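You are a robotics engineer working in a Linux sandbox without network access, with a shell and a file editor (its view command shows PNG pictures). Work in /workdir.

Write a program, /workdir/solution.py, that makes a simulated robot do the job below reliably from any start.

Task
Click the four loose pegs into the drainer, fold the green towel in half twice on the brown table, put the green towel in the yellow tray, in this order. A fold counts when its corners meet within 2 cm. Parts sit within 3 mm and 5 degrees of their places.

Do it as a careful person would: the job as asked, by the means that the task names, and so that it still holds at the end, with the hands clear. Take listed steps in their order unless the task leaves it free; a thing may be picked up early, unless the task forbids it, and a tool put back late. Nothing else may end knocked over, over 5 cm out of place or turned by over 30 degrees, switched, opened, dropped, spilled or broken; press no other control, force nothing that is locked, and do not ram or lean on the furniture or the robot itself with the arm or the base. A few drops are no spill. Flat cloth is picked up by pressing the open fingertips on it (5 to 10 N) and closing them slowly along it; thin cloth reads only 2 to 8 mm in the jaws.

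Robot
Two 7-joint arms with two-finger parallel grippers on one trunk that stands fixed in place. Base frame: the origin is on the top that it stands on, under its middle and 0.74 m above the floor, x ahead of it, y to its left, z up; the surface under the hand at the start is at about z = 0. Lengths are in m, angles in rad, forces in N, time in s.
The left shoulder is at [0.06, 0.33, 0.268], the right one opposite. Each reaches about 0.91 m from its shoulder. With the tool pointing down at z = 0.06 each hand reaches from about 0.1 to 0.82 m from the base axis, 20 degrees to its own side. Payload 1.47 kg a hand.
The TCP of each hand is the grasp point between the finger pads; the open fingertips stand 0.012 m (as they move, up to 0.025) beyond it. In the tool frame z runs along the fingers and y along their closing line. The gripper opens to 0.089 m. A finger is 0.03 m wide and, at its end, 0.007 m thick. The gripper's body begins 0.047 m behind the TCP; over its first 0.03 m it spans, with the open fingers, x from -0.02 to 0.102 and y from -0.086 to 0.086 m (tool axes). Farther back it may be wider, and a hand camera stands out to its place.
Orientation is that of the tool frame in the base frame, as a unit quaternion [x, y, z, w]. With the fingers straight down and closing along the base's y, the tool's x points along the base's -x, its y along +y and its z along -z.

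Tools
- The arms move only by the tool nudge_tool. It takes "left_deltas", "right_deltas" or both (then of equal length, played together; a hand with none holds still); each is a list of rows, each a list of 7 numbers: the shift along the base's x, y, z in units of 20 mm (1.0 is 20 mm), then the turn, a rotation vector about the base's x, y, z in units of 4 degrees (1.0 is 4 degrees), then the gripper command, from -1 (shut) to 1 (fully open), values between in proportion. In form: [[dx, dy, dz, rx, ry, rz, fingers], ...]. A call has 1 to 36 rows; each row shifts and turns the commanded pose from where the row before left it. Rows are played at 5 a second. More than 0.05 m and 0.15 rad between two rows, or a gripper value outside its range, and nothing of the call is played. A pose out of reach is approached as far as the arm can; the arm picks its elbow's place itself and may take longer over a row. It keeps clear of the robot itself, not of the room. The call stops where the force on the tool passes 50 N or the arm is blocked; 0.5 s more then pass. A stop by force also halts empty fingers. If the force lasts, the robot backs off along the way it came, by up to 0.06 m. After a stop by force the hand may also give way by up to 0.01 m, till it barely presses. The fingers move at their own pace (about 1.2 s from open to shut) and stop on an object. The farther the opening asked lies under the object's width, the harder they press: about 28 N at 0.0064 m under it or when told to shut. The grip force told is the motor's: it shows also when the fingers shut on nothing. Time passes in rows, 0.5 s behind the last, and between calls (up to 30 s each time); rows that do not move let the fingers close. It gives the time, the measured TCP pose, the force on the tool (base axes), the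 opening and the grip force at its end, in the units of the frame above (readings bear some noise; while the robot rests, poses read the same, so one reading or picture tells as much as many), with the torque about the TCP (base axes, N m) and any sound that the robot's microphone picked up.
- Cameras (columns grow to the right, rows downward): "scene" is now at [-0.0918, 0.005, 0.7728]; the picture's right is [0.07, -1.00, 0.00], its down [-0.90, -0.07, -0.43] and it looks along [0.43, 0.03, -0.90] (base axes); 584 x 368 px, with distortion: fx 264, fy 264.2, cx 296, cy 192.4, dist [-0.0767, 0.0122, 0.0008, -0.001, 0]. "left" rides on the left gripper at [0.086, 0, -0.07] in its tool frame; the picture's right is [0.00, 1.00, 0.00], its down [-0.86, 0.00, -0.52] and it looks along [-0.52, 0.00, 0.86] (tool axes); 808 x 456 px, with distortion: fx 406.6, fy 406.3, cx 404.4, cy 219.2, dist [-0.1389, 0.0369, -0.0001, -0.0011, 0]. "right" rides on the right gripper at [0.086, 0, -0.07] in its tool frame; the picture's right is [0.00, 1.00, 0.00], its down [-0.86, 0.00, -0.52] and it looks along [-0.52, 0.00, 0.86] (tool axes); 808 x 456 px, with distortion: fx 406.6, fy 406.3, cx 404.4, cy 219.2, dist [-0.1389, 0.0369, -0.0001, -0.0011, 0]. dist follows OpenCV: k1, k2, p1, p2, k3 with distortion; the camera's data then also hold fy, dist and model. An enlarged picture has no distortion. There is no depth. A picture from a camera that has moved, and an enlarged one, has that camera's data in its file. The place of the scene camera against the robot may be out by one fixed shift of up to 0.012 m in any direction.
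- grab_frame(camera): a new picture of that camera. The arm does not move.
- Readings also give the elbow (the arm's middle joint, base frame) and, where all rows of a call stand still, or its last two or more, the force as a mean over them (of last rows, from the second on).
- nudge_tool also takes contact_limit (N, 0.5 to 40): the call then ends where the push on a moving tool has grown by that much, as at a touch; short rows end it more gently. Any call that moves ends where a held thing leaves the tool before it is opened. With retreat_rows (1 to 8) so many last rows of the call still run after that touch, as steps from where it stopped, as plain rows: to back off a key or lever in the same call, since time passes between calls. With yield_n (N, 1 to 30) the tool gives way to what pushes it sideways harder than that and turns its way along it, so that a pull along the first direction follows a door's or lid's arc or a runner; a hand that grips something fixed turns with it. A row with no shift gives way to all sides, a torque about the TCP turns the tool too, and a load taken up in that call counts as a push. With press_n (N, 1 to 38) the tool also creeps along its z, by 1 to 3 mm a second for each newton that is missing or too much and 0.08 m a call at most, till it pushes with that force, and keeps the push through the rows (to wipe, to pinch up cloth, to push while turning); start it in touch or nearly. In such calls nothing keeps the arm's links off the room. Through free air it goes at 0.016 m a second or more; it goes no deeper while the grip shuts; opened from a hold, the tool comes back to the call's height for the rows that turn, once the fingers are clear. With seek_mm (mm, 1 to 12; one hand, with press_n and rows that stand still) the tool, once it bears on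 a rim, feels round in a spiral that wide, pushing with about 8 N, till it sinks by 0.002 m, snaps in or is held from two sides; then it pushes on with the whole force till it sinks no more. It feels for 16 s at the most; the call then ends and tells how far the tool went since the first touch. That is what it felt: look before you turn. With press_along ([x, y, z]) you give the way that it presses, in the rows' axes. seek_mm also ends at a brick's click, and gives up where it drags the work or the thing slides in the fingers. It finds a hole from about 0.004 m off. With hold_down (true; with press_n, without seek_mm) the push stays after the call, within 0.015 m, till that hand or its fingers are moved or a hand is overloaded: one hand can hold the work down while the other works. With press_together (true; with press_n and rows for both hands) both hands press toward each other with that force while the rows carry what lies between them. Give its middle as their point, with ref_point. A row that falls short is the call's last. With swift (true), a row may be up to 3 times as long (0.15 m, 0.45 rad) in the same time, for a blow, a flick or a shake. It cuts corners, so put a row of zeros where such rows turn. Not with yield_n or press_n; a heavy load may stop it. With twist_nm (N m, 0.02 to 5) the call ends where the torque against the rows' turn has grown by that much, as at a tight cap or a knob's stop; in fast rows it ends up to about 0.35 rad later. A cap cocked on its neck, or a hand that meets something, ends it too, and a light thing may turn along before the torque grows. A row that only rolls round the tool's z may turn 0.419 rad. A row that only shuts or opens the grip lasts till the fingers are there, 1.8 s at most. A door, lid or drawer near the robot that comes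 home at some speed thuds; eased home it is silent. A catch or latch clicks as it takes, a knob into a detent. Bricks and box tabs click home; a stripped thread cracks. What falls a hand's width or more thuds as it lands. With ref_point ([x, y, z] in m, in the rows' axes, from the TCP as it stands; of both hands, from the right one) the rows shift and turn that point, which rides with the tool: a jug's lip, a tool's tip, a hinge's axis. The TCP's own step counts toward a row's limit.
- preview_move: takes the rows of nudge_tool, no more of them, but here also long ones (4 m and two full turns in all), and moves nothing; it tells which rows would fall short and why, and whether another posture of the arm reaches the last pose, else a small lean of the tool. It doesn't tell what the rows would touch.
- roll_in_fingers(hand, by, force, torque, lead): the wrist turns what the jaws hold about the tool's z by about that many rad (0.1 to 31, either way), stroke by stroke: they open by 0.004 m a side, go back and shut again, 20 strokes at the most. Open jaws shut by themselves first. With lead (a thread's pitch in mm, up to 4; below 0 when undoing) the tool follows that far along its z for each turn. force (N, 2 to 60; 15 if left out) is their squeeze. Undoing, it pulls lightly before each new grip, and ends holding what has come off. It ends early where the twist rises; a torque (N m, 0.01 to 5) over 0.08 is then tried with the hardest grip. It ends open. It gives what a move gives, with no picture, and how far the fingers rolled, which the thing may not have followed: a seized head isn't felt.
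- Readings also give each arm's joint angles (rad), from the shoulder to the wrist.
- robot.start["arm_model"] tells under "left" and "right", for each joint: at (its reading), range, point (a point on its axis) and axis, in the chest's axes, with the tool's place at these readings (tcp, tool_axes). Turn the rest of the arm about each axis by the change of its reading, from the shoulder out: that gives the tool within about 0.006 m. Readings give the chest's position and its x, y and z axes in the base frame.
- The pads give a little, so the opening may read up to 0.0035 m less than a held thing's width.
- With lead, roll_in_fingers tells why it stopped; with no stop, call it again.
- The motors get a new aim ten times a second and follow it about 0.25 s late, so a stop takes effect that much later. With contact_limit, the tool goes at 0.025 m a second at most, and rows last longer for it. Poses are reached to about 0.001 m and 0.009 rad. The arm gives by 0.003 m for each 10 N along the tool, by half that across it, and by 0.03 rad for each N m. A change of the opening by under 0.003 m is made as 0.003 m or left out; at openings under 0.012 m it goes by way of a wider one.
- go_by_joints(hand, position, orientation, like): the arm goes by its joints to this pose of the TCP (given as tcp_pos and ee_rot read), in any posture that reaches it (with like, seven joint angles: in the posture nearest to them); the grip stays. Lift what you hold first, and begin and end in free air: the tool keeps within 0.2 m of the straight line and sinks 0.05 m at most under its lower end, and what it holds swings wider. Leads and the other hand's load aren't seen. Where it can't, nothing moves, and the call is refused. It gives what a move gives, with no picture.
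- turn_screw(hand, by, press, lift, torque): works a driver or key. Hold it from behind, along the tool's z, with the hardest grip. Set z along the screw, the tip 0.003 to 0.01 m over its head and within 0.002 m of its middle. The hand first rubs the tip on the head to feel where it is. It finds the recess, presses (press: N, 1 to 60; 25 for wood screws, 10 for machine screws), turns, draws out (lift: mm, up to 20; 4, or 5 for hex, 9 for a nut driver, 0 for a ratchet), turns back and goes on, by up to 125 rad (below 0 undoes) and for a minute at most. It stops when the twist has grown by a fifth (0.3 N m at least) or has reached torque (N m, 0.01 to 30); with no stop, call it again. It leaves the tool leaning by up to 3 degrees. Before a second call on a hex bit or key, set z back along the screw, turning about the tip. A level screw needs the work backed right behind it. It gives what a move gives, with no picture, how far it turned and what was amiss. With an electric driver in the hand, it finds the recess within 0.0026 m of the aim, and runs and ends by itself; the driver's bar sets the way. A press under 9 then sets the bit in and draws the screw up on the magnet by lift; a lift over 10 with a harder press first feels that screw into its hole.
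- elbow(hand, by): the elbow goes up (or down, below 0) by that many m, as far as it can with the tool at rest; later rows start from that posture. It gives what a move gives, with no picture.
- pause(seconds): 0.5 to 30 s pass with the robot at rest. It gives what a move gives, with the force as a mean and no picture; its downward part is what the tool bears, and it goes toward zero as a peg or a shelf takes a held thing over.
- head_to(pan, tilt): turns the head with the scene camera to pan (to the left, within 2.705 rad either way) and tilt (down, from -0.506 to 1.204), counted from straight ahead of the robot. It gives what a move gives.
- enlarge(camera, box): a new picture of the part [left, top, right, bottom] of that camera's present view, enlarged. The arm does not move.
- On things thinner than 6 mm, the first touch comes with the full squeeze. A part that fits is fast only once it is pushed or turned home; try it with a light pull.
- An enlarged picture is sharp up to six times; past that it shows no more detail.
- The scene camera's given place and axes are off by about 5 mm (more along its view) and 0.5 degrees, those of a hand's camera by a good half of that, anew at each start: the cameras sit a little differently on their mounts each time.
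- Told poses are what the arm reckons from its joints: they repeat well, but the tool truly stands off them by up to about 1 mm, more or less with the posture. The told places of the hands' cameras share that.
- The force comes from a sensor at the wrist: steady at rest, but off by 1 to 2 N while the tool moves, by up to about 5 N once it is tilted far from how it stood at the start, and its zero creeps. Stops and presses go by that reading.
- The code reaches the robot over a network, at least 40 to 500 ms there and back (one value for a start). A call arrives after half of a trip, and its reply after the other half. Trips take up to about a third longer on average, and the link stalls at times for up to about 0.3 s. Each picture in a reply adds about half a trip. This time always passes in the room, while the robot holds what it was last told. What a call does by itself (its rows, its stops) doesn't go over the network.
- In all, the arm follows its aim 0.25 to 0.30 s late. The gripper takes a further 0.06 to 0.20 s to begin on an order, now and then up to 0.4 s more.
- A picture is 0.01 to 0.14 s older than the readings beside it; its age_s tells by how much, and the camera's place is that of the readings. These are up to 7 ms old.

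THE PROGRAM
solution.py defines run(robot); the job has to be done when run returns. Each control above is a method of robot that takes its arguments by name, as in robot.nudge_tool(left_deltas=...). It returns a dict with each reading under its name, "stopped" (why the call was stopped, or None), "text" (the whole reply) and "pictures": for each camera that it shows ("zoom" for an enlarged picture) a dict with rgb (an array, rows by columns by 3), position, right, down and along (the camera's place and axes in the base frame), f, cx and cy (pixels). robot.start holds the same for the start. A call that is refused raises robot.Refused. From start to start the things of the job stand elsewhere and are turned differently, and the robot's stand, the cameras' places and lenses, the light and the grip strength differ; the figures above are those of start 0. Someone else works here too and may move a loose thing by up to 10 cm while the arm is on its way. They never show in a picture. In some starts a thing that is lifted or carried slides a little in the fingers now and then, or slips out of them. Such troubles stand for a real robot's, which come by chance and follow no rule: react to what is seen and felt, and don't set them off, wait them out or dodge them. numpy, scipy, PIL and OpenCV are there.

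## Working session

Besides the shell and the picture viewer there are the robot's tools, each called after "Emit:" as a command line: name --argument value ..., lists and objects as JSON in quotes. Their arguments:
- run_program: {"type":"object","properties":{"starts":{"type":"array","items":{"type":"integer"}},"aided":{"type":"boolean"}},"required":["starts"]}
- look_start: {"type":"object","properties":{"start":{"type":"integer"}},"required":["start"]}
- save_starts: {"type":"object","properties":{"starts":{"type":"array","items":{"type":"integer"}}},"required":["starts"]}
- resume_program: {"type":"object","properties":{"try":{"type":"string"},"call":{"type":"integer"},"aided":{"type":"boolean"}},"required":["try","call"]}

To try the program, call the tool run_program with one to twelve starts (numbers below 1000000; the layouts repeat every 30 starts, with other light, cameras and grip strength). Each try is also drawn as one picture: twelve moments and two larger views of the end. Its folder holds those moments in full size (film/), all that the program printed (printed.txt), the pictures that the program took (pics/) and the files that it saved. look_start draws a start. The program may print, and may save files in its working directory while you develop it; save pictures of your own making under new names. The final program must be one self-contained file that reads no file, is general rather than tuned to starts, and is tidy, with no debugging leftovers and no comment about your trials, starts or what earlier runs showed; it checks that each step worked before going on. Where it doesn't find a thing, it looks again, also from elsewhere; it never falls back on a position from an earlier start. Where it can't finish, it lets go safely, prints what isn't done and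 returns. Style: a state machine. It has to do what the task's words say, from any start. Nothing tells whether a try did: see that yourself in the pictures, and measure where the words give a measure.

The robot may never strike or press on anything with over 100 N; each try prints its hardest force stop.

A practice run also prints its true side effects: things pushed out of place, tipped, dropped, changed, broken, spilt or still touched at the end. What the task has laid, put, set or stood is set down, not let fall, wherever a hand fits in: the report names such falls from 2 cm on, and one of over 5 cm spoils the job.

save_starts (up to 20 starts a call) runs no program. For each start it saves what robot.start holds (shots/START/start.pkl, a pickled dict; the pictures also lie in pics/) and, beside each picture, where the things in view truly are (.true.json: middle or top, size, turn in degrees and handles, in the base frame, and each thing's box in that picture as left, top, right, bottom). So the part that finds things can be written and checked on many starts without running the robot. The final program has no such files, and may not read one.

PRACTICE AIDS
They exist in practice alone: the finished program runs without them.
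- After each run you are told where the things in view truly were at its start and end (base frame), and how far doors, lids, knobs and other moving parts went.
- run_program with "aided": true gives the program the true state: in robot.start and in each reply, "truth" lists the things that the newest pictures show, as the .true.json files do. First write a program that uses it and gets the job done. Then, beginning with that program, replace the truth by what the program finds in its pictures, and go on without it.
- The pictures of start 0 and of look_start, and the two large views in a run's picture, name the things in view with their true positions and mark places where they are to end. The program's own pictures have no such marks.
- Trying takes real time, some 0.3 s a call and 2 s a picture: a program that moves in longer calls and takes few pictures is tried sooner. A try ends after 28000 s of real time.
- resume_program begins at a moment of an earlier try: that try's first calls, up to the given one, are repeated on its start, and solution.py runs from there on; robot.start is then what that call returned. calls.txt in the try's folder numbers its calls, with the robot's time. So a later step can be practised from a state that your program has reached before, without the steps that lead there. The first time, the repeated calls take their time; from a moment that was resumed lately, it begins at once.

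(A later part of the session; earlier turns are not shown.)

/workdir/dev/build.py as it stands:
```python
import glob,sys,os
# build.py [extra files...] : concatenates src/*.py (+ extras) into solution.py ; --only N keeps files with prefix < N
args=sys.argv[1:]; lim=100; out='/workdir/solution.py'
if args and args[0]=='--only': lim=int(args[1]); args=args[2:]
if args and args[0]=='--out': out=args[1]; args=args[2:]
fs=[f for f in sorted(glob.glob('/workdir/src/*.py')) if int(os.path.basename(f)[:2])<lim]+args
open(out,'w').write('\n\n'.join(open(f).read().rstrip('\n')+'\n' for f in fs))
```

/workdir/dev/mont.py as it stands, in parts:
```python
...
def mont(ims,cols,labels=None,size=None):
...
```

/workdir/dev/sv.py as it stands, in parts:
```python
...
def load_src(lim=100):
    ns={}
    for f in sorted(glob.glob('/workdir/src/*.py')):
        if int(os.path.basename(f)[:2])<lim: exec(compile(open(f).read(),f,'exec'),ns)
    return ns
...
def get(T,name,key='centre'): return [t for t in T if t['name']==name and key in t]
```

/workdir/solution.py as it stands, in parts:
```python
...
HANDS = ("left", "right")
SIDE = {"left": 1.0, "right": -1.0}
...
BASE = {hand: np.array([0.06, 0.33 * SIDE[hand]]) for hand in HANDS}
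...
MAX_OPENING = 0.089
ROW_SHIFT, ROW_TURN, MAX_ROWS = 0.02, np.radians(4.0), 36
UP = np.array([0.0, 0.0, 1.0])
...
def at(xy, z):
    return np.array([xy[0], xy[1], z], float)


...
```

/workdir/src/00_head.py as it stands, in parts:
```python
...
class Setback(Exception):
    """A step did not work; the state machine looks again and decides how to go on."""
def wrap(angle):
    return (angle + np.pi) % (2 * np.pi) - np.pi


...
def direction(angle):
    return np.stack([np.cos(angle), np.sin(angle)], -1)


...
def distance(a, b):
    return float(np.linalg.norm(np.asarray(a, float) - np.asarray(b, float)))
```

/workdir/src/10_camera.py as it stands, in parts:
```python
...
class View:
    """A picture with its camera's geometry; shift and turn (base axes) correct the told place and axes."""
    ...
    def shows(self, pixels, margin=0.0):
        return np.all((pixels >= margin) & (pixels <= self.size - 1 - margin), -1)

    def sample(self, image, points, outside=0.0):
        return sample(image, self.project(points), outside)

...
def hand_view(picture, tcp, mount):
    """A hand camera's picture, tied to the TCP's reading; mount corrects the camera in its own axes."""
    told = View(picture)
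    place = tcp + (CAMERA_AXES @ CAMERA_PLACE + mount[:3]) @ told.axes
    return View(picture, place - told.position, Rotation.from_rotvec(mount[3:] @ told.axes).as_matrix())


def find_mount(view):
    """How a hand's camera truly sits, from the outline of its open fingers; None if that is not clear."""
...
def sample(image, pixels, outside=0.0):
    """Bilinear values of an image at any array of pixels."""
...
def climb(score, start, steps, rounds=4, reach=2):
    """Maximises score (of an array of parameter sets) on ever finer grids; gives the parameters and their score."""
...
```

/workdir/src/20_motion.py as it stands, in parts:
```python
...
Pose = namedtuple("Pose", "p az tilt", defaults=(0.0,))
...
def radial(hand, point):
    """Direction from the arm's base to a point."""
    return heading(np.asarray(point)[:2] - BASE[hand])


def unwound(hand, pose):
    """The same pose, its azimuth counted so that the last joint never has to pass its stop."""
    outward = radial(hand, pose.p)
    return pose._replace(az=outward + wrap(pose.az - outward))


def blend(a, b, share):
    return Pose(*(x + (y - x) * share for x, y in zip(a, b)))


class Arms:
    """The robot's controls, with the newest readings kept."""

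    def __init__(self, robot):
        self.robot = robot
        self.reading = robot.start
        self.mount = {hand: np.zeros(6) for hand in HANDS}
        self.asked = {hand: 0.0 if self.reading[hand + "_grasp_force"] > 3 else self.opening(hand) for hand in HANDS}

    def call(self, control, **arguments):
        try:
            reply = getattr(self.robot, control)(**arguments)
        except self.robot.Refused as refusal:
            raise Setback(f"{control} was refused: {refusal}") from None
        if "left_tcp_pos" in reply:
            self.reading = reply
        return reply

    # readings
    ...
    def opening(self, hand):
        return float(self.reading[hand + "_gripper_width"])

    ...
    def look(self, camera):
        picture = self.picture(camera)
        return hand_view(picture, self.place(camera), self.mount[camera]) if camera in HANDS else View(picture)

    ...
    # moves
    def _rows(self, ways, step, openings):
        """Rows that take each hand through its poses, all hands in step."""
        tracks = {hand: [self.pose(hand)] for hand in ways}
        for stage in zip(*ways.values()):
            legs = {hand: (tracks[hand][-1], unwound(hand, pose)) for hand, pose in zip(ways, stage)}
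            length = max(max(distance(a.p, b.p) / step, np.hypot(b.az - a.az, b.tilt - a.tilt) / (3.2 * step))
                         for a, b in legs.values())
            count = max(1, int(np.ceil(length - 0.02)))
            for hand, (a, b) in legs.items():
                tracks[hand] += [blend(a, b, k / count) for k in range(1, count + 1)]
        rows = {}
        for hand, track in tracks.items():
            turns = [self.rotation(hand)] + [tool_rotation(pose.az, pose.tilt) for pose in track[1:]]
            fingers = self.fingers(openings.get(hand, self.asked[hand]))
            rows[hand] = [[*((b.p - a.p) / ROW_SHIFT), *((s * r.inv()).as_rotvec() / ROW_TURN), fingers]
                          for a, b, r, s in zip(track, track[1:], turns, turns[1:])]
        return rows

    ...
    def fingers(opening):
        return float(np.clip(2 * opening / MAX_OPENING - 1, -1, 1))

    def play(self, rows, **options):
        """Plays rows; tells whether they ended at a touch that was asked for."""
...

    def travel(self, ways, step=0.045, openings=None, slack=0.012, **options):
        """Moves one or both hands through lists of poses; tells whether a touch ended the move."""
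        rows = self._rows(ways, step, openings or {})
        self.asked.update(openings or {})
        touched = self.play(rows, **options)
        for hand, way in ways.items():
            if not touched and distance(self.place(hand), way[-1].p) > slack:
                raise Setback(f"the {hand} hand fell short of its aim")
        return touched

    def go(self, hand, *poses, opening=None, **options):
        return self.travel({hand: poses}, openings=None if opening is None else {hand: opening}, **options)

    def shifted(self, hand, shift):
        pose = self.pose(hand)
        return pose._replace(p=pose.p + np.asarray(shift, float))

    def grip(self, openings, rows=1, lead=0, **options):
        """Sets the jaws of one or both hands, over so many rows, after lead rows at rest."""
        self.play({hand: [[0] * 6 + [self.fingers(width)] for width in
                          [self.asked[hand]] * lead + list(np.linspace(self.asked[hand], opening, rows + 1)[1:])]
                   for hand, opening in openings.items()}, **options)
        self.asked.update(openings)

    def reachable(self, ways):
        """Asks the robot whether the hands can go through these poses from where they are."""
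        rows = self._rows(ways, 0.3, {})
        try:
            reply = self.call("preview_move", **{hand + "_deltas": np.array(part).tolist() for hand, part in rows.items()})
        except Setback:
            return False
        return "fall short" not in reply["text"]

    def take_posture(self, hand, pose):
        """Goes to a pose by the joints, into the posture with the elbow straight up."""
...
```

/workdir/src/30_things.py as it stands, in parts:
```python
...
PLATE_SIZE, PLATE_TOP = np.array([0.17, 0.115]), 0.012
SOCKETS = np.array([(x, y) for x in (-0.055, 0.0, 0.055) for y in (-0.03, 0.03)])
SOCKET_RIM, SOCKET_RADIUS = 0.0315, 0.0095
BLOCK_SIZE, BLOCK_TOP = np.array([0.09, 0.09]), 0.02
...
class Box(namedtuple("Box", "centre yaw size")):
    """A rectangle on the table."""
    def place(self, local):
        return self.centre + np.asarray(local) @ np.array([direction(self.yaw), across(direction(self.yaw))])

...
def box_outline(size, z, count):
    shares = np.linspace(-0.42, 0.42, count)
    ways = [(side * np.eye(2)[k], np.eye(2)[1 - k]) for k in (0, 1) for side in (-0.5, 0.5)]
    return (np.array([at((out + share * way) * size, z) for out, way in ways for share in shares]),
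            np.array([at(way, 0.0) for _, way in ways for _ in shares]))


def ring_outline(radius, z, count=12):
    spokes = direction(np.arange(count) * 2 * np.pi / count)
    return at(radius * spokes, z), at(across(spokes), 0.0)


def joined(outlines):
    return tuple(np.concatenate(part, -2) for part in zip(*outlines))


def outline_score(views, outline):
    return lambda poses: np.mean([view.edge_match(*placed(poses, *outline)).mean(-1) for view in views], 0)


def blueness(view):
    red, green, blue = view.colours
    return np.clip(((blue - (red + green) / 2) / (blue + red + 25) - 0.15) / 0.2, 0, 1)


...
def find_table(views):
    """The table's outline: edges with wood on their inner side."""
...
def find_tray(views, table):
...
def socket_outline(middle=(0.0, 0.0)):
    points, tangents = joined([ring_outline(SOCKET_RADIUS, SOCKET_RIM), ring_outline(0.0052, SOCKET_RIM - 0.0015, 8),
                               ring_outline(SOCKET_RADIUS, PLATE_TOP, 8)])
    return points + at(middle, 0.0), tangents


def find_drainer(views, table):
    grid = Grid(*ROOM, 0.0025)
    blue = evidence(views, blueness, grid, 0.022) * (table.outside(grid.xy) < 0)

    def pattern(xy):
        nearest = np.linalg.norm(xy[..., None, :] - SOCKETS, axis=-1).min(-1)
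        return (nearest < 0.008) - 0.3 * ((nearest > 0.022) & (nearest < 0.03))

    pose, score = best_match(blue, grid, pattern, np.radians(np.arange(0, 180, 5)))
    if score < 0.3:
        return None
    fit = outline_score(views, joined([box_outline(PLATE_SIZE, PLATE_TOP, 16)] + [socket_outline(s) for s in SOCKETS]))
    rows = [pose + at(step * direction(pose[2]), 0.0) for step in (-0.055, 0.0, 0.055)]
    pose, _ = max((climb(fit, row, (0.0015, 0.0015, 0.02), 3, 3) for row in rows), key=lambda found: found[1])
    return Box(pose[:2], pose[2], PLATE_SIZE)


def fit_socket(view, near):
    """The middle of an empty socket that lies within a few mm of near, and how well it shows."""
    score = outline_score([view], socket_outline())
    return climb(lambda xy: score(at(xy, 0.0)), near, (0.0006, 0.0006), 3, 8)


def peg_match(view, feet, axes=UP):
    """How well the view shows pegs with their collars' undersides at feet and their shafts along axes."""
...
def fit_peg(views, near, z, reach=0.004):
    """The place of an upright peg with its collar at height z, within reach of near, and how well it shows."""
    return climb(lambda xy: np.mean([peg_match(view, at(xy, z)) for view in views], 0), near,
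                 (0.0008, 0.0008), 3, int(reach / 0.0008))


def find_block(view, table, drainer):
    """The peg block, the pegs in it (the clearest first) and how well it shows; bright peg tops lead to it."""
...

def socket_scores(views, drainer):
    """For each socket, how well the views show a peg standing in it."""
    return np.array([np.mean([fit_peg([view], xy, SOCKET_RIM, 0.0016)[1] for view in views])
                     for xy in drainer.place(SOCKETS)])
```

```bash
cd /workdir && python - <<'E'
p='/workdir/src/30_things.py'; s=open(p).read()
s=s.replace("for x in (-0.055, 0.0, 0.055) for y in (-0.03, 0.03)","for x in (-0.056, 0.0, 0.056) for y in (-0.0288, 0.0288)")
s=s.replace("for step in (-0.055, 0.0, 0.055)]","for step in np.unique(SOCKETS[:, 0])]")
a=s.index("def socket_scores")
s=s[:a]+'''def socket_freeness(views, middle):
    """From 0 to 1: how much of a socket's blue rim, which a peg's collar would cover, the best view shows."""
    rim = ring_outline(0.0055, SOCKET_RIM)[0] + at(middle, 0.0)
    return max(view.sample(blueness(view), rim).mean() for view in views)
'''
s=s.replace('''    fit = outline_score(views, joined([box_outline(PLATE_SIZE, PLATE_TOP, 16)] + [socket_outline(s) for s in SOCKETS]))
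    rows = [pose + at(step * direction(pose[2]), 0.0) for step in np.unique(SOCKETS[:, 0])]
    pose, _ = max((climb(fit, row, (0.0015, 0.0015, 0.02), 3, 3) for row in rows), key=lambda found: found[1])
    return Box(pose[:2], pose[2], PLATE_SIZE)
''','''    return max((fit_drainer(views, Box(pose[:2] + step * direction(pose[2]), pose[2], PLATE_SIZE))
                for step in np.unique(SOCKETS[:, 0])), key=lambda found: found[1])[0]


def fit_drainer(views, near):
    """The drainer where it lies within a few mm of near, and how well it shows."""
    outline = joined([box_outline(PLATE_SIZE, PLATE_TOP, 16)] + [socket_outline(middle) for middle in SOCKETS])
    pose, score = climb(outline_score(views, outline), (*near.centre, near.yaw), (0.0015, 0.0015, 0.02), 3, 3)
    return Box(pose[:2], pose[2], PLATE_SIZE), score
''')
open(p,'w').write(s)

p='/workdir/src/20_motion.py'; s=open(p).read()
s=s.replace('''class Arms:''','''def swing(hand, start, end):
    """Poses that lead from start to end round the arm's own base instead of across it."""
    first, turn = radial(hand, start.p), wrap(radial(hand, end.p) - radial(hand, start.p))
    count = int(abs(turn) / 0.45) + 1
    end, poses = unwound(hand, end), []
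    for share in np.arange(1, count + 1) / count:
        reach = np.interp(share, (0, 1), [distance(pose.p[:2], BASE[hand]) for pose in (start, end)])
        pose = blend(start, end, share)
        poses.append(pose._replace(p=at(BASE[hand] + reach * direction(first + share * turn), pose.p[2])))
    return poses


class Arms:''')
s=s.replace('''        self.mount =''','''        self.heard = ""
        self.mount =''')
s=s.replace('''            self.reading = reply
        return reply''','''            self.reading = reply
        self.heard += str(reply.get("heard", ""))
        return reply''')
s=s.replace('''        rows = self._rows(ways, step, openings or {})
        self.asked.update(openings or {})
        touched = self.play(rows, **options)
        for hand, way in ways.items():
            if not touched and distance(self.place(hand), way[-1].p) > slack:
                raise Setback(f"the {hand} hand fell short of its aim")
        return touched
''','''        self.asked.update(openings or {})
        for _ in range(2):
            if self.play(self._rows(ways, step), **options):
                return True
            ways = {hand: way[-1:] for hand, way in ways.items() if distance(self.place(hand), way[-1].p) > slack}
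            if not ways:
                return False
        raise Setback(f"the {' and '.join(ways)} hand fell short of its aim")
''')
s=s.replace("slack=0.012","slack=0.004").replace("def _rows(self, ways, step, openings):","def _rows(self, ways, step):").replace("self.fingers(openings.get(hand, self.asked[hand]))","self.fingers(self.asked[hand])").replace("self._rows(ways, 0.3, {})","self._rows(ways, 0.3)")
s=s.replace('''    def shifted(self''','''    def swing_to(self, hand, pose, *then, **options):
        return self.go(hand, *swing(hand, self.pose(hand), pose), *then, **options)

    def press(self, hand, force, rows, shift=(0.0, 0.0), **options):
        """Pushes straight down with that force, meanwhile shifting sideways."""
        row = [*(np.asarray(shift) / rows / ROW_SHIFT), 0, 0, 0, 0, self.fingers(self.asked[hand])]
        self.play({hand: [row] * rows}, press_n=force, press_along=[0, 0, -1], **options)

    def shifted(self''')
open(p,'w').write(s)
E
cat > src/50_job.py <<'E'
# ---------------------------------------------------------------- the job: looking round
def lookout(hand, x=0.42, y=0.28):
    return Pose(np.array([x, y * SIDE[hand], 0.38]), 0.0, np.radians(12))


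class Worker:
    """What all states share: the arms, what has been found, and looking round."""

    def __init__(self, robot):
        self.arms = Arms(robot)
        self.table = self.tray = self.drainer = self.block = None
        self.calibrated = set()

    def begin(self):
        for hand in sorted(HANDS, key=lambda hand: -abs(self.arms.place(hand)[1])):
            self.arms.take_posture(hand, lookout(hand))
        self.arms.call("head_to", pan=0.0, tilt=1.12)
        return self.survey

    def calibrated_look(self, hand):
        """A picture with the fingers open, which also tells how the camera sits if that isn't known yet."""
        arms = self.arms
        picture = arms.picture(hand)
        mount = None if hand in self.calibrated else find_mount(View(picture))
        if mount is not None:
            arms.mount[hand] = mount
            self.calibrated.add(hand)
        return hand_view(picture, arms.place(hand), arms.mount[hand])

    def look_round(self, x=0.42, y=0.28):
        """Pictures of the whole table from both hands, with open and with shut fingers, and from the head."""
        arms = self.arms
        for hand in HANDS:
            if distance(arms.place(hand), lookout(hand, x, y).p) > 0.01 or arms.opening(hand) < 0.085:
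                arms.swing_to(hand, lookout(hand, x, y), opening=MAX_OPENING)
        arms.grip({hand: MAX_OPENING for hand in HANDS})
        views = [self.calibrated_look(hand) for hand in HANDS]
        arms.grip({hand: 0.012 for hand in HANDS})
        return views + [arms.look(camera) for camera in (*HANDS, "scene")]

    def note_drainer(self, drainer):
        """Keeps the drainer's pose, its sockets numbered as before."""
        if self.drainer is not None and abs(wrap(drainer.yaw - self.drainer.yaw)) > np.pi / 2:
            drainer = drainer._replace(yaw=drainer.yaw + np.pi)
        self.drainer = drainer

    def survey_things(self):
        """Finds the table and what stands on it, looking again from elsewhere if something is missed."""
        for spot in ((0.42, 0.28), (0.36, 0.17), (0.40, 0.38)):
            views = self.look_round(*spot)
            self.table = self.table or find_table(views)
            tray, drainer = find_tray(views, self.table), find_drainer(views[:-1], self.table)
            if tray and drainer:
                self.tray = tray
                self.note_drainer(drainer)
                return views
        raise Setback("the tray or the drainer was not found")
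E
cat > src/55_pegs.py <<'E'
# ---------------------------------------------------------------- the job: the pegs
PEG_GRIP = 0.092            # TCP above the collar's underside: the top is held, the hand clears other pegs
CARRY_Z, PEG_OPENING = 0.26, 0.03
PEG_LEANS = np.radians([-15, -21, -8, 0])


class PegWorker(Worker):
    """The states that take the pegs from the block and click them into the drainer."""

    def __init__(self, robot):
        super().__init__(robot)
        self.free_sockets = None
        self.hand, self.lean = None, PEG_LEANS[0]

    def over(self, xy, z, outward=0.0):
        """The peg hand above a place, its camera on the far side from the arm's base."""
        az = radial(self.hand, xy)
        return Pose(at(xy + outward * direction(az), z), az, self.lean)

    def survey(self):
        views = self.survey_things()
        block, pegs, quality = max((find_block(view, self.table, self.drainer) for view in views),
                                   key=lambda found: found[2])
        if quality < 0.25 or not pegs:
            raise Setback("no peg was found")
        self.block = block
        self.hand = min(HANDS, key=lambda hand: max(distance(BASE[hand], box.centre) for box in (block, self.drainer)))
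        return self.fetch_peg if self.free_sockets is not None else self.count_sockets

    def count_sockets(self):
        arms, views = self.arms, []
        for outward in (0.10, 0.05):
            arms.swing_to(self.hand, self.over(self.drainer.centre, CARRY_Z, outward), opening=MAX_OPENING)
            views.append(self.calibrated_look(self.hand))
        self.follow_drainer(views)
        freeness = [socket_freeness(views, middle) for middle in self.drainer.place(SOCKETS)]
        note("freeness", np.round(freeness, 2))
        self.free_sockets = [k for k, value in enumerate(freeness) if value > 0.5]
        return self.fetch_peg

    def follow_drainer(self, views):
        """Finds the drainer afresh in close pictures; it may have been moved."""
        drainer, score = fit_drainer(views, self.drainer)
        note("drainer", score, drainer.centre - self.drainer.centre)
        if score < 0.2:
            drainer = find_drainer(views, self.table) or find_drainer([self.arms.look("scene")], self.table)
        if drainer is None:
            raise Setback("the drainer was not found")
        self.note_drainer(drainer)

    def fetch_peg(self):
        arms, hand = self.arms, self.hand
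        if not self.free_sockets:
            return self.pegs_done
        arms.swing_to(hand, self.over(self.block.centre, 0.21, 0.04), opening=MAX_OPENING)
        block, pegs, quality = find_block(arms.look(hand), self.table, self.drainer)
        note("block", quality, len(pegs))
        if quality < 0.25 or not pegs:
            raise Setback("the block is no longer where it was")
        self.block, peg = block, pegs[0]
        socket = self.drainer.place(SOCKETS[self.free_sockets[0]])
        for self.lean in PEG_LEANS:
            way = [self.over(peg, 0.165), self.over(peg, BLOCK_TOP + PEG_GRIP), self.over(peg, CARRY_Z)]
            way += swing(hand, way[-1], self.over(socket, CARRY_Z)) + [self.over(socket, SOCKET_RIM + PEG_GRIP)]
            if arms.reachable({hand: way}):
                break
        else:
            self.lean = PEG_LEANS[0]
        arms.go(hand, self.over(peg, 0.165), opening=PEG_OPENING, step=0.02)
        peg, score = fit_peg([arms.look(hand)], peg, BLOCK_TOP)
        note("peg", peg, score, np.degrees(self.lean))
        if score < 0.25:
            return self.again(self.fetch_peg, "the peg is no longer where it was")
        if arms.go(hand, self.over(peg, 0.15), self.over(peg, BLOCK_TOP + PEG_GRIP), contact_limit=6):
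            raise Setback("the fingers met something above the peg")
        arms.grip({hand: 0.0})
        if not self.holds_peg():
            raise Setback("the fingers missed the peg")
        arms.go(hand, self.over(peg, 0.14), step=0.012)
        arms.go(hand, self.over(peg, CARRY_Z), step=0.03)
        return self.seat_peg

    def holds_peg(self):
        return 0.008 < self.arms.opening(self.hand) < 0.016

    def seat_peg(self):
        arms, hand = self.arms, self.hand
        arms.swing_to(hand, self.over(self.drainer.centre, CARRY_Z, 0.07), step=0.035)
        self.follow_drainer([arms.look(hand)])
        socket = self.drainer.place(SOCKETS[self.free_sockets[0]])
        arms.go(hand, self.over(socket, CARRY_Z), self.over(socket, 0.165), step=0.03)
        if not self.holds_peg():
            raise Setback("the peg slipped out")
        view = arms.look(hand)
        socket, score = fit_socket(view, socket)
        tcp, out = arms.place(hand), at(direction(radial(hand, socket)), 0.0)

        def held(trials):
            axes = UP * np.cos(trials[:, 1:]) - out * np.sin(trials[:, 1:])
            return peg_match(view, tcp - trials[:, :1] * axes, axes)
        note("socket", socket, score, socket_freeness([view], socket), "held", climb(held, (PEG_GRIP, 0.0), (0.0015, 0.008), 3, 16), held(np.array([[PEG_GRIP, 0.0]])), arms.opening(hand))
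        if score < 0.25:
            arms.go(hand, self.over(tcp[:2], CARRY_Z))
            return self.again(self.seat_peg, "the socket is no longer where it was")
        seated = SOCKET_RIM + PEG_GRIP
        arms.go(hand, self.over(socket, 0.15), step=0.01, slack=0.0008 * 5)
        arms.go(hand, self.over(socket, seated), contact_limit=4)
        arms.heard = ""
        arms.press(hand, 8, 5)
        note("first", arms.place(hand) - at(socket, seated), arms.heard)
        if arms.place(hand)[2] > seated + 0.0095:
            arms.press(hand, 10, 4, seek_mm=6)
            note("seek", arms.place(hand) - at(socket, seated), arms.heard, arms.reading["text"][:200])
        shifted = np.zeros(2)
        for force in (17, 24, 30):
            if "snap" in arms.heard:
                break
            drift = socket - arms.place(hand)[:2]
            arms.press(hand, force, 7, drift)
            shifted += drift
            note("press", force, arms.place(hand) - at(socket, seated), arms.heard)
        clicked = "snap" in arms.heard
        arms.press(hand, 1.5, 5, -shifted)
        note("relief", arms.place(hand) - at(socket, seated), arms.force(hand))
        if not clicked:
            raise Setback("the peg did not click")
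        self.free_sockets.pop(0)
        arms.grip({hand: PEG_OPENING})
        arms.go(hand, arms.shifted(hand, 0.09 * UP), step=0.03)
        return self.fetch_peg
E
cat > src/90_run.py <<'E'
# ---------------------------------------------------------------- the state machine
class Job(PegWorker):
    setbacks = 0

    def again(self, state, why):
        note("AGAIN", why)
        self.setbacks += 1
        return state if self.setbacks < 4 else None

    def pegs_done(self):
        print("pegs done")
        return None

    def work(self, state):
        while state:
            note("state", state.__name__)
            try:
                state = state()
            except Setback as setback:
                print("setback:", setback)
                note("SETBACK", setback)
                self.setbacks += 1
                if self.arms.opening(self.hand or "left") > 0.005 and self.arms.asked[self.hand or "left"] == 0 or self.setbacks > 1:
                    return
                self.arms.go(self.hand, self.arms.pose(self.hand)._replace(p=at(self.arms.place(self.hand), CARRY_Z)))
                state = self.survey


def run(robot):
    job = Job(robot)
    job.work(job.begin)
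E
cat > dev/rec.py <<'E'
# development recorder: note() log + every view pickled
import pickle as _pk, os as _os
_log=open('log.txt','w'); _n=[0,0.0,0]
def _fmt(x):
    if isinstance(x,(float,np.floating)): return f'{x:.4g}'
    if isinstance(x,np.ndarray): return np.array2string(x,precision=4,suppress_small=True,separator=',',max_line_width=999).replace(' ','').replace('\n','')
    if isinstance(x,(tuple,list)): return '('+' '.join(_fmt(y) for y in x)+')'
    if isinstance(x,dict): return '{'+' '.join(f'{k}:{_fmt(y)}' for k,y in x.items())+'}'
    return str(x)
def note(*a): print(f'c{_n[2]} t{_n[1]:.0f} v{_n[0]}',*map(_fmt,a),file=_log,flush=True)
_call=Arms.call
def _rec_call(self,control,**kw):
    _n[2]+=1
    r=_call(self,control,**kw); _n[1]=r.get('t',_n[1])
    if r.get('heard') and control!='x': note('heard',r['heard'])
    if r.get('stopped') and 'as much as' not in r['stopped']: note('stopped',r['stopped'])
    if control in('grab_frame','enlarge'):
        _n[0]+=1; cam=kw['camera']; pic=dict(list(r['pictures'].values())[0]); pic['rgb']=cv2.imencode('.jpg',np.ascontiguousarray(pic['rgb']),[cv2.IMWRITE_JPEG_QUALITY,97,cv2.IMWRITE_JPEG_SAMPLING_FACTOR,cv2.IMWRITE_JPEG_SAMPLING_FACTOR_444])[1]
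        with open('views.pkl','ab') as f: _pk.dump(dict(n=_n[0],call=_n[2],cam=cam,zoom=control=='enlarge',pic=pic,mount=self.mount.get(cam),tcp={h:self.place(h) for h in HANDS},pose={h:tuple(self.pose(h)) for h in HANDS},w={h:self.opening(h) for h in HANDS},truth=r.get('truth')),f)
    return r
Arms.call=_rec_call
E
cat >> dev/sv.py <<'E'
def rundir(pat):
    return sorted(glob.glob('/workdir/runs/'+pat+('' if 'start' in pat else '*')))[-1]
def recs(pat):
    import cv2
    out={}
    with open(rundir(pat)+'/views.pkl','rb') as f:
        while True:
            try: r=pickle.load(f)
            except EOFError: break
            r['pic']['rgb']=cv2.imdecode(r['pic']['rgb'],1); out[r['n']]=r
    return out
def view_of(ns,r):
    return ns['hand_view'](r['pic'],r['tcp'][r['cam']],r['mount']) if r['cam']!='scene' and not r['zoom'] else ns['View'](r['pic'])
E
cat > dev/vw.py <<'E'
# vw.py cols width run:n,n,n run:n ...  -> view/a.png
from sv import *; from mont import *
ims=[];lab=[]; w=int(sys.argv[2])
for a in sys.argv[3:]:
    run,ns_=a.split(':'); R=recs(run); idx=[]
    for n in ns_.split(','): idx+=list(range(int(n.split('-')[0]),int(n.split('-')[-1])+1))
    for n in idx:
        if n in R:
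            im=R[n]['pic']['rgb'][:,:,::-1].copy(); ims.append(cv2.resize(im,(w,int(w*im.shape[0]/im.shape[1])),interpolation=cv2.INTER_AREA)); lab.append(f"{run.split('start')[-1]}:{n} {R[n]['cam']}")
cv2.imwrite('/workdir/view/a.png',mont(ims,int(sys.argv[1]),lab))
E
python dev/build.py dev/rec.py && python -c "import solution" && rm -f log.txt
```

```text
(no output)
```

Emit:
run_program --starts '[30,35,38,45,48,57]'

```text
start 30: the program ran to its end; ended at 124 s after 94 calls; force stops 0; side effects: none; picture: runs/017_start30/film.png
truly, at the start (base frame, m): drainer peg middle [0.432, -0.254, 0.061], turned 55.0 degrees; drainer peg middle [0.391, -0.226, 0.061], turned 55.0 degrees; drainer peg middle [0.461, -0.213, 0.061], turned 55.0 degrees; drainer peg middle [0.42, -0.185, 0.061], turned 55.0 degrees; green towel middle [0.278, -0.026, 0.02], its own corners [[0.373, -0.005, 0.001], [0.283, 0.02, 0.001], [0.146, -0.044, 0.001], [0.229, -0.017, 0.025]], 19% lying open; brown table top [0.165, 0.03, 0.0], turned -90.0 degrees; yellow tray top [0.305, 0.338, 0.004], turned -108.0 degrees; peg block middle [0.426, -0.22, 0.01], turned 55.0 degrees; glassware drainer middle [0.225, -0.255, 0.064], turned 90.0 degrees; yellow tray middle [0.305, 0.338, 0.011], turned 72.0 degrees
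truly, at the end (base frame, m): drainer peg middle [0.225, -0.226, 0.073], turned 77.0 degrees; drainer peg middle [0.281, -0.226, 0.073], turned 66.0 degrees; drainer peg middle [0.28, -0.284, 0.073], turned 53.0 degrees; drainer peg middle [0.225, -0.284, 0.073], turned 50.0 degrees; green towel middle [0.278, -0.026, 0.02], its own corners [[0.373, -0.005, 0.001], [0.283, 0.02, 0.001], [0.146, -0.044, 0.001], [0.229, -0.017, 0.025]], 19% lying open; brown table top [0.165, 0.03, 0.0], turned -90.0 degrees; yellow tray top [0.305, 0.338, 0.004], turned -108.0 degrees; glassware drainer middle [0.225, -0.255, 0.064], turned 90.0 degrees; peg block middle [0.426, -0.22, 0.01], turned 55.0 degrees; yellow tray middle [0.305, 0.338, 0.011], turned 72.0 degrees
pegs done

start 35: the program ran to its end; ended at 138 s after 103 calls; force stops 0; side effects: drainer peg is still touched; picture: runs/017_start35/film.png
truly, at the start (base frame, m): drainer peg middle [0.024, 0.204, 0.061], turned -99.0 degrees; drainer peg middle [0.073, 0.196, 0.061], turned -99.0 degrees; drainer peg middle [0.015, 0.155, 0.061], turned -99.0 degrees; drainer peg middle [0.065, 0.147, 0.061], turned -99.0 degrees; green towel middle [0.206, 0.015, 0.023], its own corners [[0.101, 0.026, 0.001], [0.182, -0.026, 0.001], [0.337, 0.004, 0.001], [0.233, -0.034, 0.02]], 20% lying open; brown table top [0.285, 0.02, 0.0], turned 90.0 degrees; yellow tray top [0.292, -0.316, 0.004], turned 80.0 degrees; glassware drainer middle [0.225, 0.305, 0.064], turned -90.0 degrees
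truly, at the end (base frame, m): drainer peg middle [0.225, 0.276, 0.073], turned -10.0 degrees; drainer peg middle [0.223, 0.335, 0.209], turned -12.0 degrees; drainer peg middle [0.169, 0.276, 0.073], turned -20.0 degrees; drainer peg middle [0.169, 0.334, 0.073], turned -11.0 degrees; green towel middle [0.206, 0.015, 0.023], its own corners [[0.101, 0.026, 0.001], [0.182, -0.026, 0.001], [0.337, 0.004, 0.001], [0.233, -0.034, 0.02]], 20% lying open; brown table top [0.285, 0.02, 0.0], turned 90.0 degrees; yellow tray top [0.292, -0.316, 0.004], turned 80.0 degrees; glassware drainer middle [0.225, 0.305, 0.064], turned -90.0 degrees; peg block middle [0.044, 0.176, 0.01], turned -99.0 degrees; yellow tray middle [0.292, -0.316, 0.011], turned -100.0 degrees

start 38: the program ran to its end; ended at 144 s after 94 calls; force stops 0; side effects: none; picture: runs/017_start38/film.png
truly, at the start (base frame, m): drainer peg middle [0.408, -0.569, 0.061], turned 83.0 degrees; drainer peg middle [0.358, -0.562, 0.061], turned 83.0 degrees; drainer peg middle [0.414, -0.519, 0.061], turned 83.0 degrees; drainer peg middle [0.365, -0.513, 0.061], turned 83.0 degrees; green towel middle [0.254, -0.255, 0.021], its own corners [[0.357, -0.202, 0.001], [0.262, -0.198, 0.001], [0.147, -0.242, 0.001], [0.205, -0.242, 0.038]], 19% lying open; brown table top [0.115, -0.27, 0.0], turned -90.0 degrees; yellow tray top [0.248, 0.058, 0.004], turned -93.0 degrees; peg block middle [0.386, -0.541, 0.01], turned 83.0 degrees; yellow tray middle [0.248, 0.058, 0.011], turned 87.0 degrees
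truly, at the end (base frame, m): drainer peg middle [0.175, -0.526, 0.073], turned 47.0 degrees; drainer peg middle [0.231, -0.526, 0.073], turned 71.0 degrees; drainer peg middle [0.231, -0.584, 0.073], turned 53.0 degrees; drainer peg middle [0.175, -0.584, 0.073], turned 44.0 degrees; green towel middle [0.254, -0.255, 0.021], its own corners [[0.357, -0.202, 0.001], [0.262, -0.198, 0.001], [0.147, -0.242, 0.001], [0.205, -0.242, 0.038]], 19% lying open; brown table top [0.115, -0.27, 0.0], turned -90.0 degrees; yellow tray top [0.248, 0.058, 0.004], turned -93.0 degrees; glassware drainer middle [0.175, -0.555, 0.064], turned 90.0 degrees; peg block middle [0.386, -0.541, 0.01], turned 82.0 degrees
pegs done

start 45: the program ran to its end; ended at 77 s after 58 calls; force stops 0; side effects: none; picture: runs/017_start45/film.png
truly, at the start (base frame, m): drainer peg middle [0.03, 0.146, 0.061], turned -92.0 degrees; drainer peg middle [0.08, 0.145, 0.061], turned -92.0 degrees; drainer peg middle [0.028, 0.096, 0.061], turned -92.0 degrees; drainer peg middle [0.078, 0.095, 0.061], turned -92.0 degrees; green towel middle [0.236, -0.116, 0.022], its own corners [[0.126, -0.159, 0.001], [0.215, -0.166, 0.001], [0.358, -0.126, 0.001], [0.258, -0.147, 0.037]], 19% lying open; brown table top [0.285, -0.18, 0.0], turned 90.0 degrees; yellow tray top [0.291, -0.439, 0.004], turned 105.0 degrees; yellow tray middle [0.291, -0.439, 0.011], turned -75.0 degrees; glassware drainer middle [0.225, 0.105, 0.064], turned -90.0 degrees
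truly, at the end (base frame, m): drainer peg middle [0.169, 0.076, 0.073], turned -58.0 degrees; drainer peg middle [0.08, 0.144, 0.061], turned -92.0 degrees; drainer peg middle [0.029, 0.096, 0.061], turned -92.0 degrees; drainer peg middle [0.079, 0.095, 0.061], turned -92.0 degrees; green towel middle [0.236, -0.116, 0.022], its own corners [[0.126, -0.159, 0.001], [0.215, -0.166, 0.001], [0.358, -0.126, 0.001], [0.258, -0.147, 0.037]], 19% lying open; brown table top [0.285, -0.18, 0.0], turned 90.0 degrees; yellow tray top [0.291, -0.439, 0.004], turned 105.0 degrees; peg block middle [0.054, 0.12, 0.01], turned -92.0 degrees; glassware drainer middle [0.225, 0.105, 0.064], turned -90.0 degrees; yellow tray middle [0.291, -0.439, 0.011], turned -75.0 degrees
setback: the left hand fell short of its aim
setback: the left hand fell short of its aim

start 48: the program ran to its end; ended at 163 s after 94 calls; force stops 0; side effects: none; picture: runs/017_start48/film.png
truly, at the start (base frame, m): drainer peg middle [0.422, -0.423, 0.061], turned 75.0 degrees; drainer peg middle [0.373, -0.411, 0.061], turned 75.0 degrees; drainer peg middle [0.434, -0.375, 0.061], turned 75.0 degrees; drainer peg middle [0.386, -0.362, 0.061], turned 75.0 degrees; green towel middle [0.267, -0.285, 0.022], its own corners [[0.369, -0.24, 0.001], [0.276, -0.226, 0.001], [0.153, -0.289, 0.001], [0.231, -0.258, 0.033]], 20% lying open; brown table top [0.165, -0.22, 0.0], turned -90.0 degrees; yellow tray top [0.227, 0.017, 0.004], turned -85.0 degrees; yellow tray middle [0.227, 0.017, 0.011], turned 95.0 degrees; peg block middle [0.404, -0.393, 0.01], turned 75.0 degrees; glassware drainer middle [0.225, -0.505, 0.064], turned 90.0 degrees
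truly, at the end (base frame, m): drainer peg middle [0.281, -0.534, 0.073], turned 48.0 degrees; drainer peg middle [0.281, -0.476, 0.073], turned 56.0 degrees; drainer peg middle [0.225, -0.534, 0.073], turned 29.0 degrees; drainer peg middle [0.225, -0.476, 0.073], turned 37.0 degrees; green towel middle [0.267, -0.285, 0.022], its own corners [[0.369, -0.24, 0.001], [0.276, -0.226, 0.001], [0.153, -0.289, 0.001], [0.231, -0.258, 0.033]], 20% lying open; brown table top [0.165, -0.22, 0.0], turned -90.0 degrees; yellow tray top [0.227, 0.017, 0.004], turned -85.0 degrees; glassware drainer middle [0.225, -0.505, 0.064], turned 90.0 degrees; peg block middle [0.404, -0.392, 0.01], turned 75.0 degrees
pegs done

start 57: the program ran to its end; ended at 135 s after 94 calls; force stops 0; side effects: none; picture: runs/017_start57/film.png
truly, at the start (base frame, m): drainer peg middle [0.398, -0.001, 0.061], turned 101.0 degrees; drainer peg middle [0.349, -0.011, 0.061], turned 101.0 degrees; drainer peg middle [0.389, 0.048, 0.061], turned 101.0 degrees; drainer peg middle [0.34, 0.038, 0.061], turned 101.0 degrees; green towel middle [0.197, 0.201, 0.022], its own corners [[0.297, 0.248, 0.001], [0.202, 0.26, 0.001], [0.084, 0.207, 0.002], [0.156, 0.214, 0.037]], 20% lying open; brown table top [0.115, 0.18, 0.0], turned -90.0 degrees; peg block middle [0.369, 0.019, 0.01], turned 101.0 degrees; yellow tray middle [0.144, 0.555, 0.011], turned 94.0 degrees; glassware drainer middle [0.175, -0.105, 0.064], turned 90.0 degrees
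truly, at the end (base frame, m): drainer peg middle [0.231, -0.076, 0.073], turned 69.0 degrees; drainer peg middle [0.175, -0.134, 0.073], turned 91.0 degrees; drainer peg middle [0.176, -0.076, 0.073], turned 65.0 degrees; drainer peg middle [0.231, -0.134, 0.073], turned 67.0 degrees; green towel middle [0.197, 0.201, 0.022], its own corners [[0.297, 0.248, 0.001], [0.202, 0.26, 0.001], [0.084, 0.207, 0.002], [0.156, 0.214, 0.037]], 20% lying open; brown table top [0.115, 0.18, 0.0], turned -90.0 degrees; glassware drainer middle [0.175, -0.105, 0.064], turned 90.0 degrees; peg block middle [0.369, 0.019, 0.01], turned 101.0 degrees
pegs done
```

```bash
cd /workdir && grep -vE "state|heard" runs/017_start30/log.txt | head -22; echo; tail -12 runs/017_start35/log.txt; echo; tail -14 runs/017_start45/log.txt; grep -h freeness runs/017*/log.txt; grep -hE "press|seek" runs/017*/log.txt | cut -d' ' -f4- | tr '\n' ';'
```

```text
c14 t18 v7 drainer 0.3971 [0.0011,-0.0008]
c14 t18 v7 freeness [0.,0.,1.,1.,1.,0.88]
c16 t20 v8 block 0.5444 4
c19 t23 v9 peg [0.4196,-0.1847] 0.4989 -15
c25 t32 v10 drainer 0.3879 [0.,0.]
c27 t34 v11 socket [0.2238,-0.2839] 0.4855 0.9874 held ([0.0912,0.006] 0.4783) [0.425] 0.0122
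c30 t38 v11 first [0.0002,-0.0003,0.0063] 
c31 t40 v11 press 17 [0.002,0.0009,-0.0004] snap
c32 t42 v11 relief [0.0003,0.0001,-0.0005] [0.3,-0.1,3.4]
c36 t47 v12 block 0.6047 3
c39 t49 v13 peg [0.4327,-0.2546] 0.5372 -15
c45 t59 v14 drainer 0.3481 [0.0008,-0.0008]
c47 t61 v15 socket [0.2241,-0.2259] 0.4785 0.9443 held ([0.0943,-0.06] 0.423) [0.341] 0.0115
c50 t66 v15 first [0.0002,0.0001,0.0063] 
c51 t68 v15 press 17 [0.0027,0.0015,0.] snap
c52 t69 v15 relief [0.0002,-0.0002,-0.0002] [0.6,-0.5,0.4]
c56 t74 v16 block 0.6561 2
c59 t77 v17 peg [0.461,-0.2138] 0.5122 -15
c65 t86 v18 drainer 0.3087 [-0.0011,0.]
c67 t89 v19 socket [0.2802,-0.2839] 0.4848 0.966 held ([0.0916,-0.018] 0.4023) [0.2924] 0.0115
c70 t93 v19 first [0.0008,-0.0001,0.0065] 
c71 t95 v19 press 17 [0.0025,0.0005,0.0005] snap

c88 t123 v23 state seat_peg
c90 t124 v24 drainer 0.2733 [0.,-0.0007]
c92 t126 v25 socket [0.2242,0.3336] 0.1641 0.1329 held ([0.092,0.] 0.5145) [0.5145] 0.0115
c93 t128 v25 AGAIN the socket is no longer where it was
c93 t128 v25 state seat_peg
c95 t129 v26 drainer 0.2991 [0.,0.0004]
c97 t131 v27 socket [0.224,0.3343] 0.1853 0.3115 held ([0.092,0.004] 0.506) [0.5023] 0.0115
c98 t133 v27 AGAIN the socket is no longer where it was
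c98 t133 v27 state seat_peg
c100 t134 v28 drainer 0.2831 [0.0004,0.0007]
c102 t136 v29 socket [0.2235,0.3339] 0.1901 0.3324 held ([0.092,0.008] 0.4975) [0.474] 0.0115
c103 t138 v29 AGAIN the socket is no longer where it was

c27 t37 v11 socket [0.169,0.0758] 0.5115 0.9672 held ([0.092,-0.028] 0.3684) [0.3186] 0.0116
c30 t42 v11 first [0.0001,-0.0006,0.0068] 
c31 t44 v11 heard snap
c31 t44 v11 press 17 [0.001,-0.0024,0.0008] snap
c32 t45 v11 relief [0.0002,-0.0001,0.0007] [-0.6,0.7,2.8]
c34 t48 v11 state fetch_peg
c36 t49 v12 block 0.5183 3
c39 t51 v13 peg [0.0285,0.096] 0.5807 -15
c41 t55 v13 SETBACK the left hand fell short of its aim
c42 t56 v13 state survey
c51 t65 v18 state fetch_peg
c53 t71 v19 block 0.5351 3
c56 t73 v20 peg [0.0288,0.0964] 0.5735 -15
c58 t76 v20 SETBACK the left hand fell short of its aim
c14 t18 v7 freeness [0.,0.,1.,1.,1.,0.88]
c14 t18 v7 freeness [1.,1.,0.67,1.,0.,0.]
c14 t21 v7 freeness [0.,0.,1.,1.,0.87,1.]
c14 t19 v7 freeness [1.,1.,1.,1.,0.,0.]
c14 t24 v7 freeness [0.,0.,1.,1.,0.9,1.]
c14 t21 v7 freeness [0.,0.,1.,1.,1.,1.]
press 17 [0.002,0.0009,-0.0004] snap;press 17 [0.0027,0.0015,0.] snap;press 17 [0.0025,0.0005,0.0005] snap;press 17 [0.0021,0.0009,-0.0004] snap;press 17 [0.0013,-0.0014,0.0004] snap;press 17 [0.0018,0.0004,-0.0002] snap;press 17 [0.0017,-0.0009,0.0007] snap;press 17 [0.001,-0.0015,0.0003] snap;press 17 [0.0011,-0.0021,0.0008] snap;press 17 [0.0013,-0.002,0.0012] snap;press 17 [0.0013,-0.0013,0.0006] snap;press 17 [0.001,-0.0024,0.0008] snap;press 17 [0.0014,-0.0012,0.0003] snap;press 17 [0.0012,-0.0012,0.0004] snap;press 17 [0.0021,-0.0013,0.] snap;press 17 [0.0015,-0.0014,0.0007] snap;press 17 [-0.0002,-0.0015,0.0004] snap;press 17 [0.0004,-0.0027,0.0006] snap;press 17 [0.0013,-0.002,0.001] snap;press 17 [0.001,-0.0016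,0.0003] snap;
```

```bash
cd /workdir/dev && python vw.py 2 808 017_start35:24,25 017_start45:12,13
```

```text
(no output)
```

View /workdir/view/a.png

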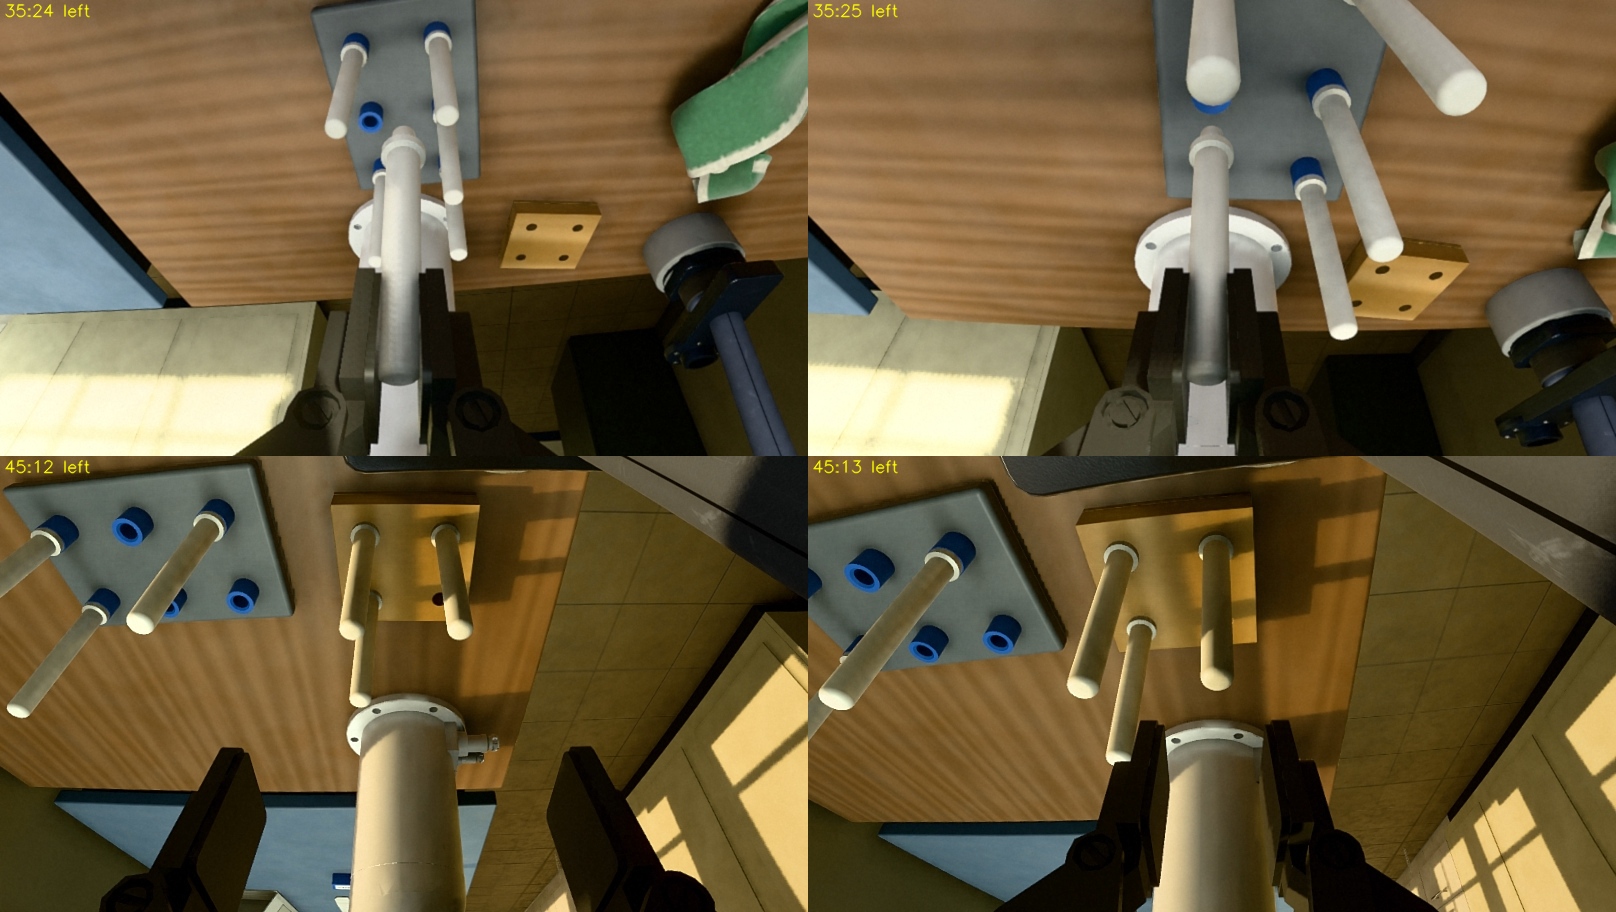

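```bash
cd /workdir/dev && python - <<'E'
from sv import *; from mont import *
import re
ns=load_src(); globals().update(ns)
np.set_printoptions(precision=1,suppress=True,linewidth=150)
for s,c in ((30,(.225,-.255)),(35,(.225,.305)),(38,(.175,-.555)),(48,(.225,-.505)),(57,(.175,-.105))):
    R=recs(f'017_start{s}'); o=[]
    for l in open(f'/workdir/runs/017_start{s}/log.txt'):
        m=re.search(r' v(\d+) socket',l)
        if m:
            r=R[int(m[1])]; v=view_of(ns,r); d,sc=fit_drainer([v],Box(np.array(c),0.,PLATE_SIZE)); tcp=r['tcp'][r['cam']]
            so=d.place(SOCKETS); k=np.linalg.norm(so-tcp[:2],axis=1).argmin(); f=fit_socket(v,so[k]); tr=np.array(c)+SOCKETS[k]
            o.append(f"{1000*(so[k]-tr)}{sc:.2f} {1000*(f[0]-tr)}{f[1]:.2f}")
    print(s,' | '.join(o))
E
```

```text
30 [-1.1  0.4]0.20 [-1.3 -0.2]0.48 | [-1.1  0. ]0.25 [-1.   0.3]0.48 | [-1.1  0.4]0.23 [-0.8 -0.2]0.49 | [-4.1 -1.1]0.23 [-0.7  0.2]0.46
35 [-1.1  1.1]0.26 [-1.   0.5]0.50 | [-1.   0.3]0.16 [-1.   0.1]0.50 | [-0.8  0.8]0.22 [-0.8  0.3]0.47 | [-2.  -1.1]0.15 [-1.1  0.5]0.18 | [-1.4 -0.8]0.15 [-0.5 -0.2]0.17 | [-1.1 -0.8]0.15 [-0.9  0.6]0.18 | [-1.4 -1.1]0.15 [-1.4  0.2]0.19
38 [-0.7  1.1]0.41 [-0.4  0.4]0.50 | [-1.2  0.7]0.24 [-1.1  0.4]0.48 | [-1.3  1.2]0.30 [-0.4  0.3]0.51 | [-2.9  0.5]0.20 [-0.6  0.5]0.50
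48 [-0.7  0.4]0.38 [-0.4 -0.4]0.50 | [-1.   0.4]0.20 [-0.5  0.4]0.47 | [-1.  -0.2]0.28 [-0.1 -0.5]0.51 | [-1.2  0.6]0.22 [-0.  1.]0.48
57 [-0.5  0.8]0.38 [-0.5  0.2]0.45 | [0.7 0.7]0.21 [0.8 0.6]0.42 | [-2.7  1. ]0.29 [-0.7  0.3]0.49 | [-1.4 -0.1]0.22 [-0.2  0.7]0.48
```

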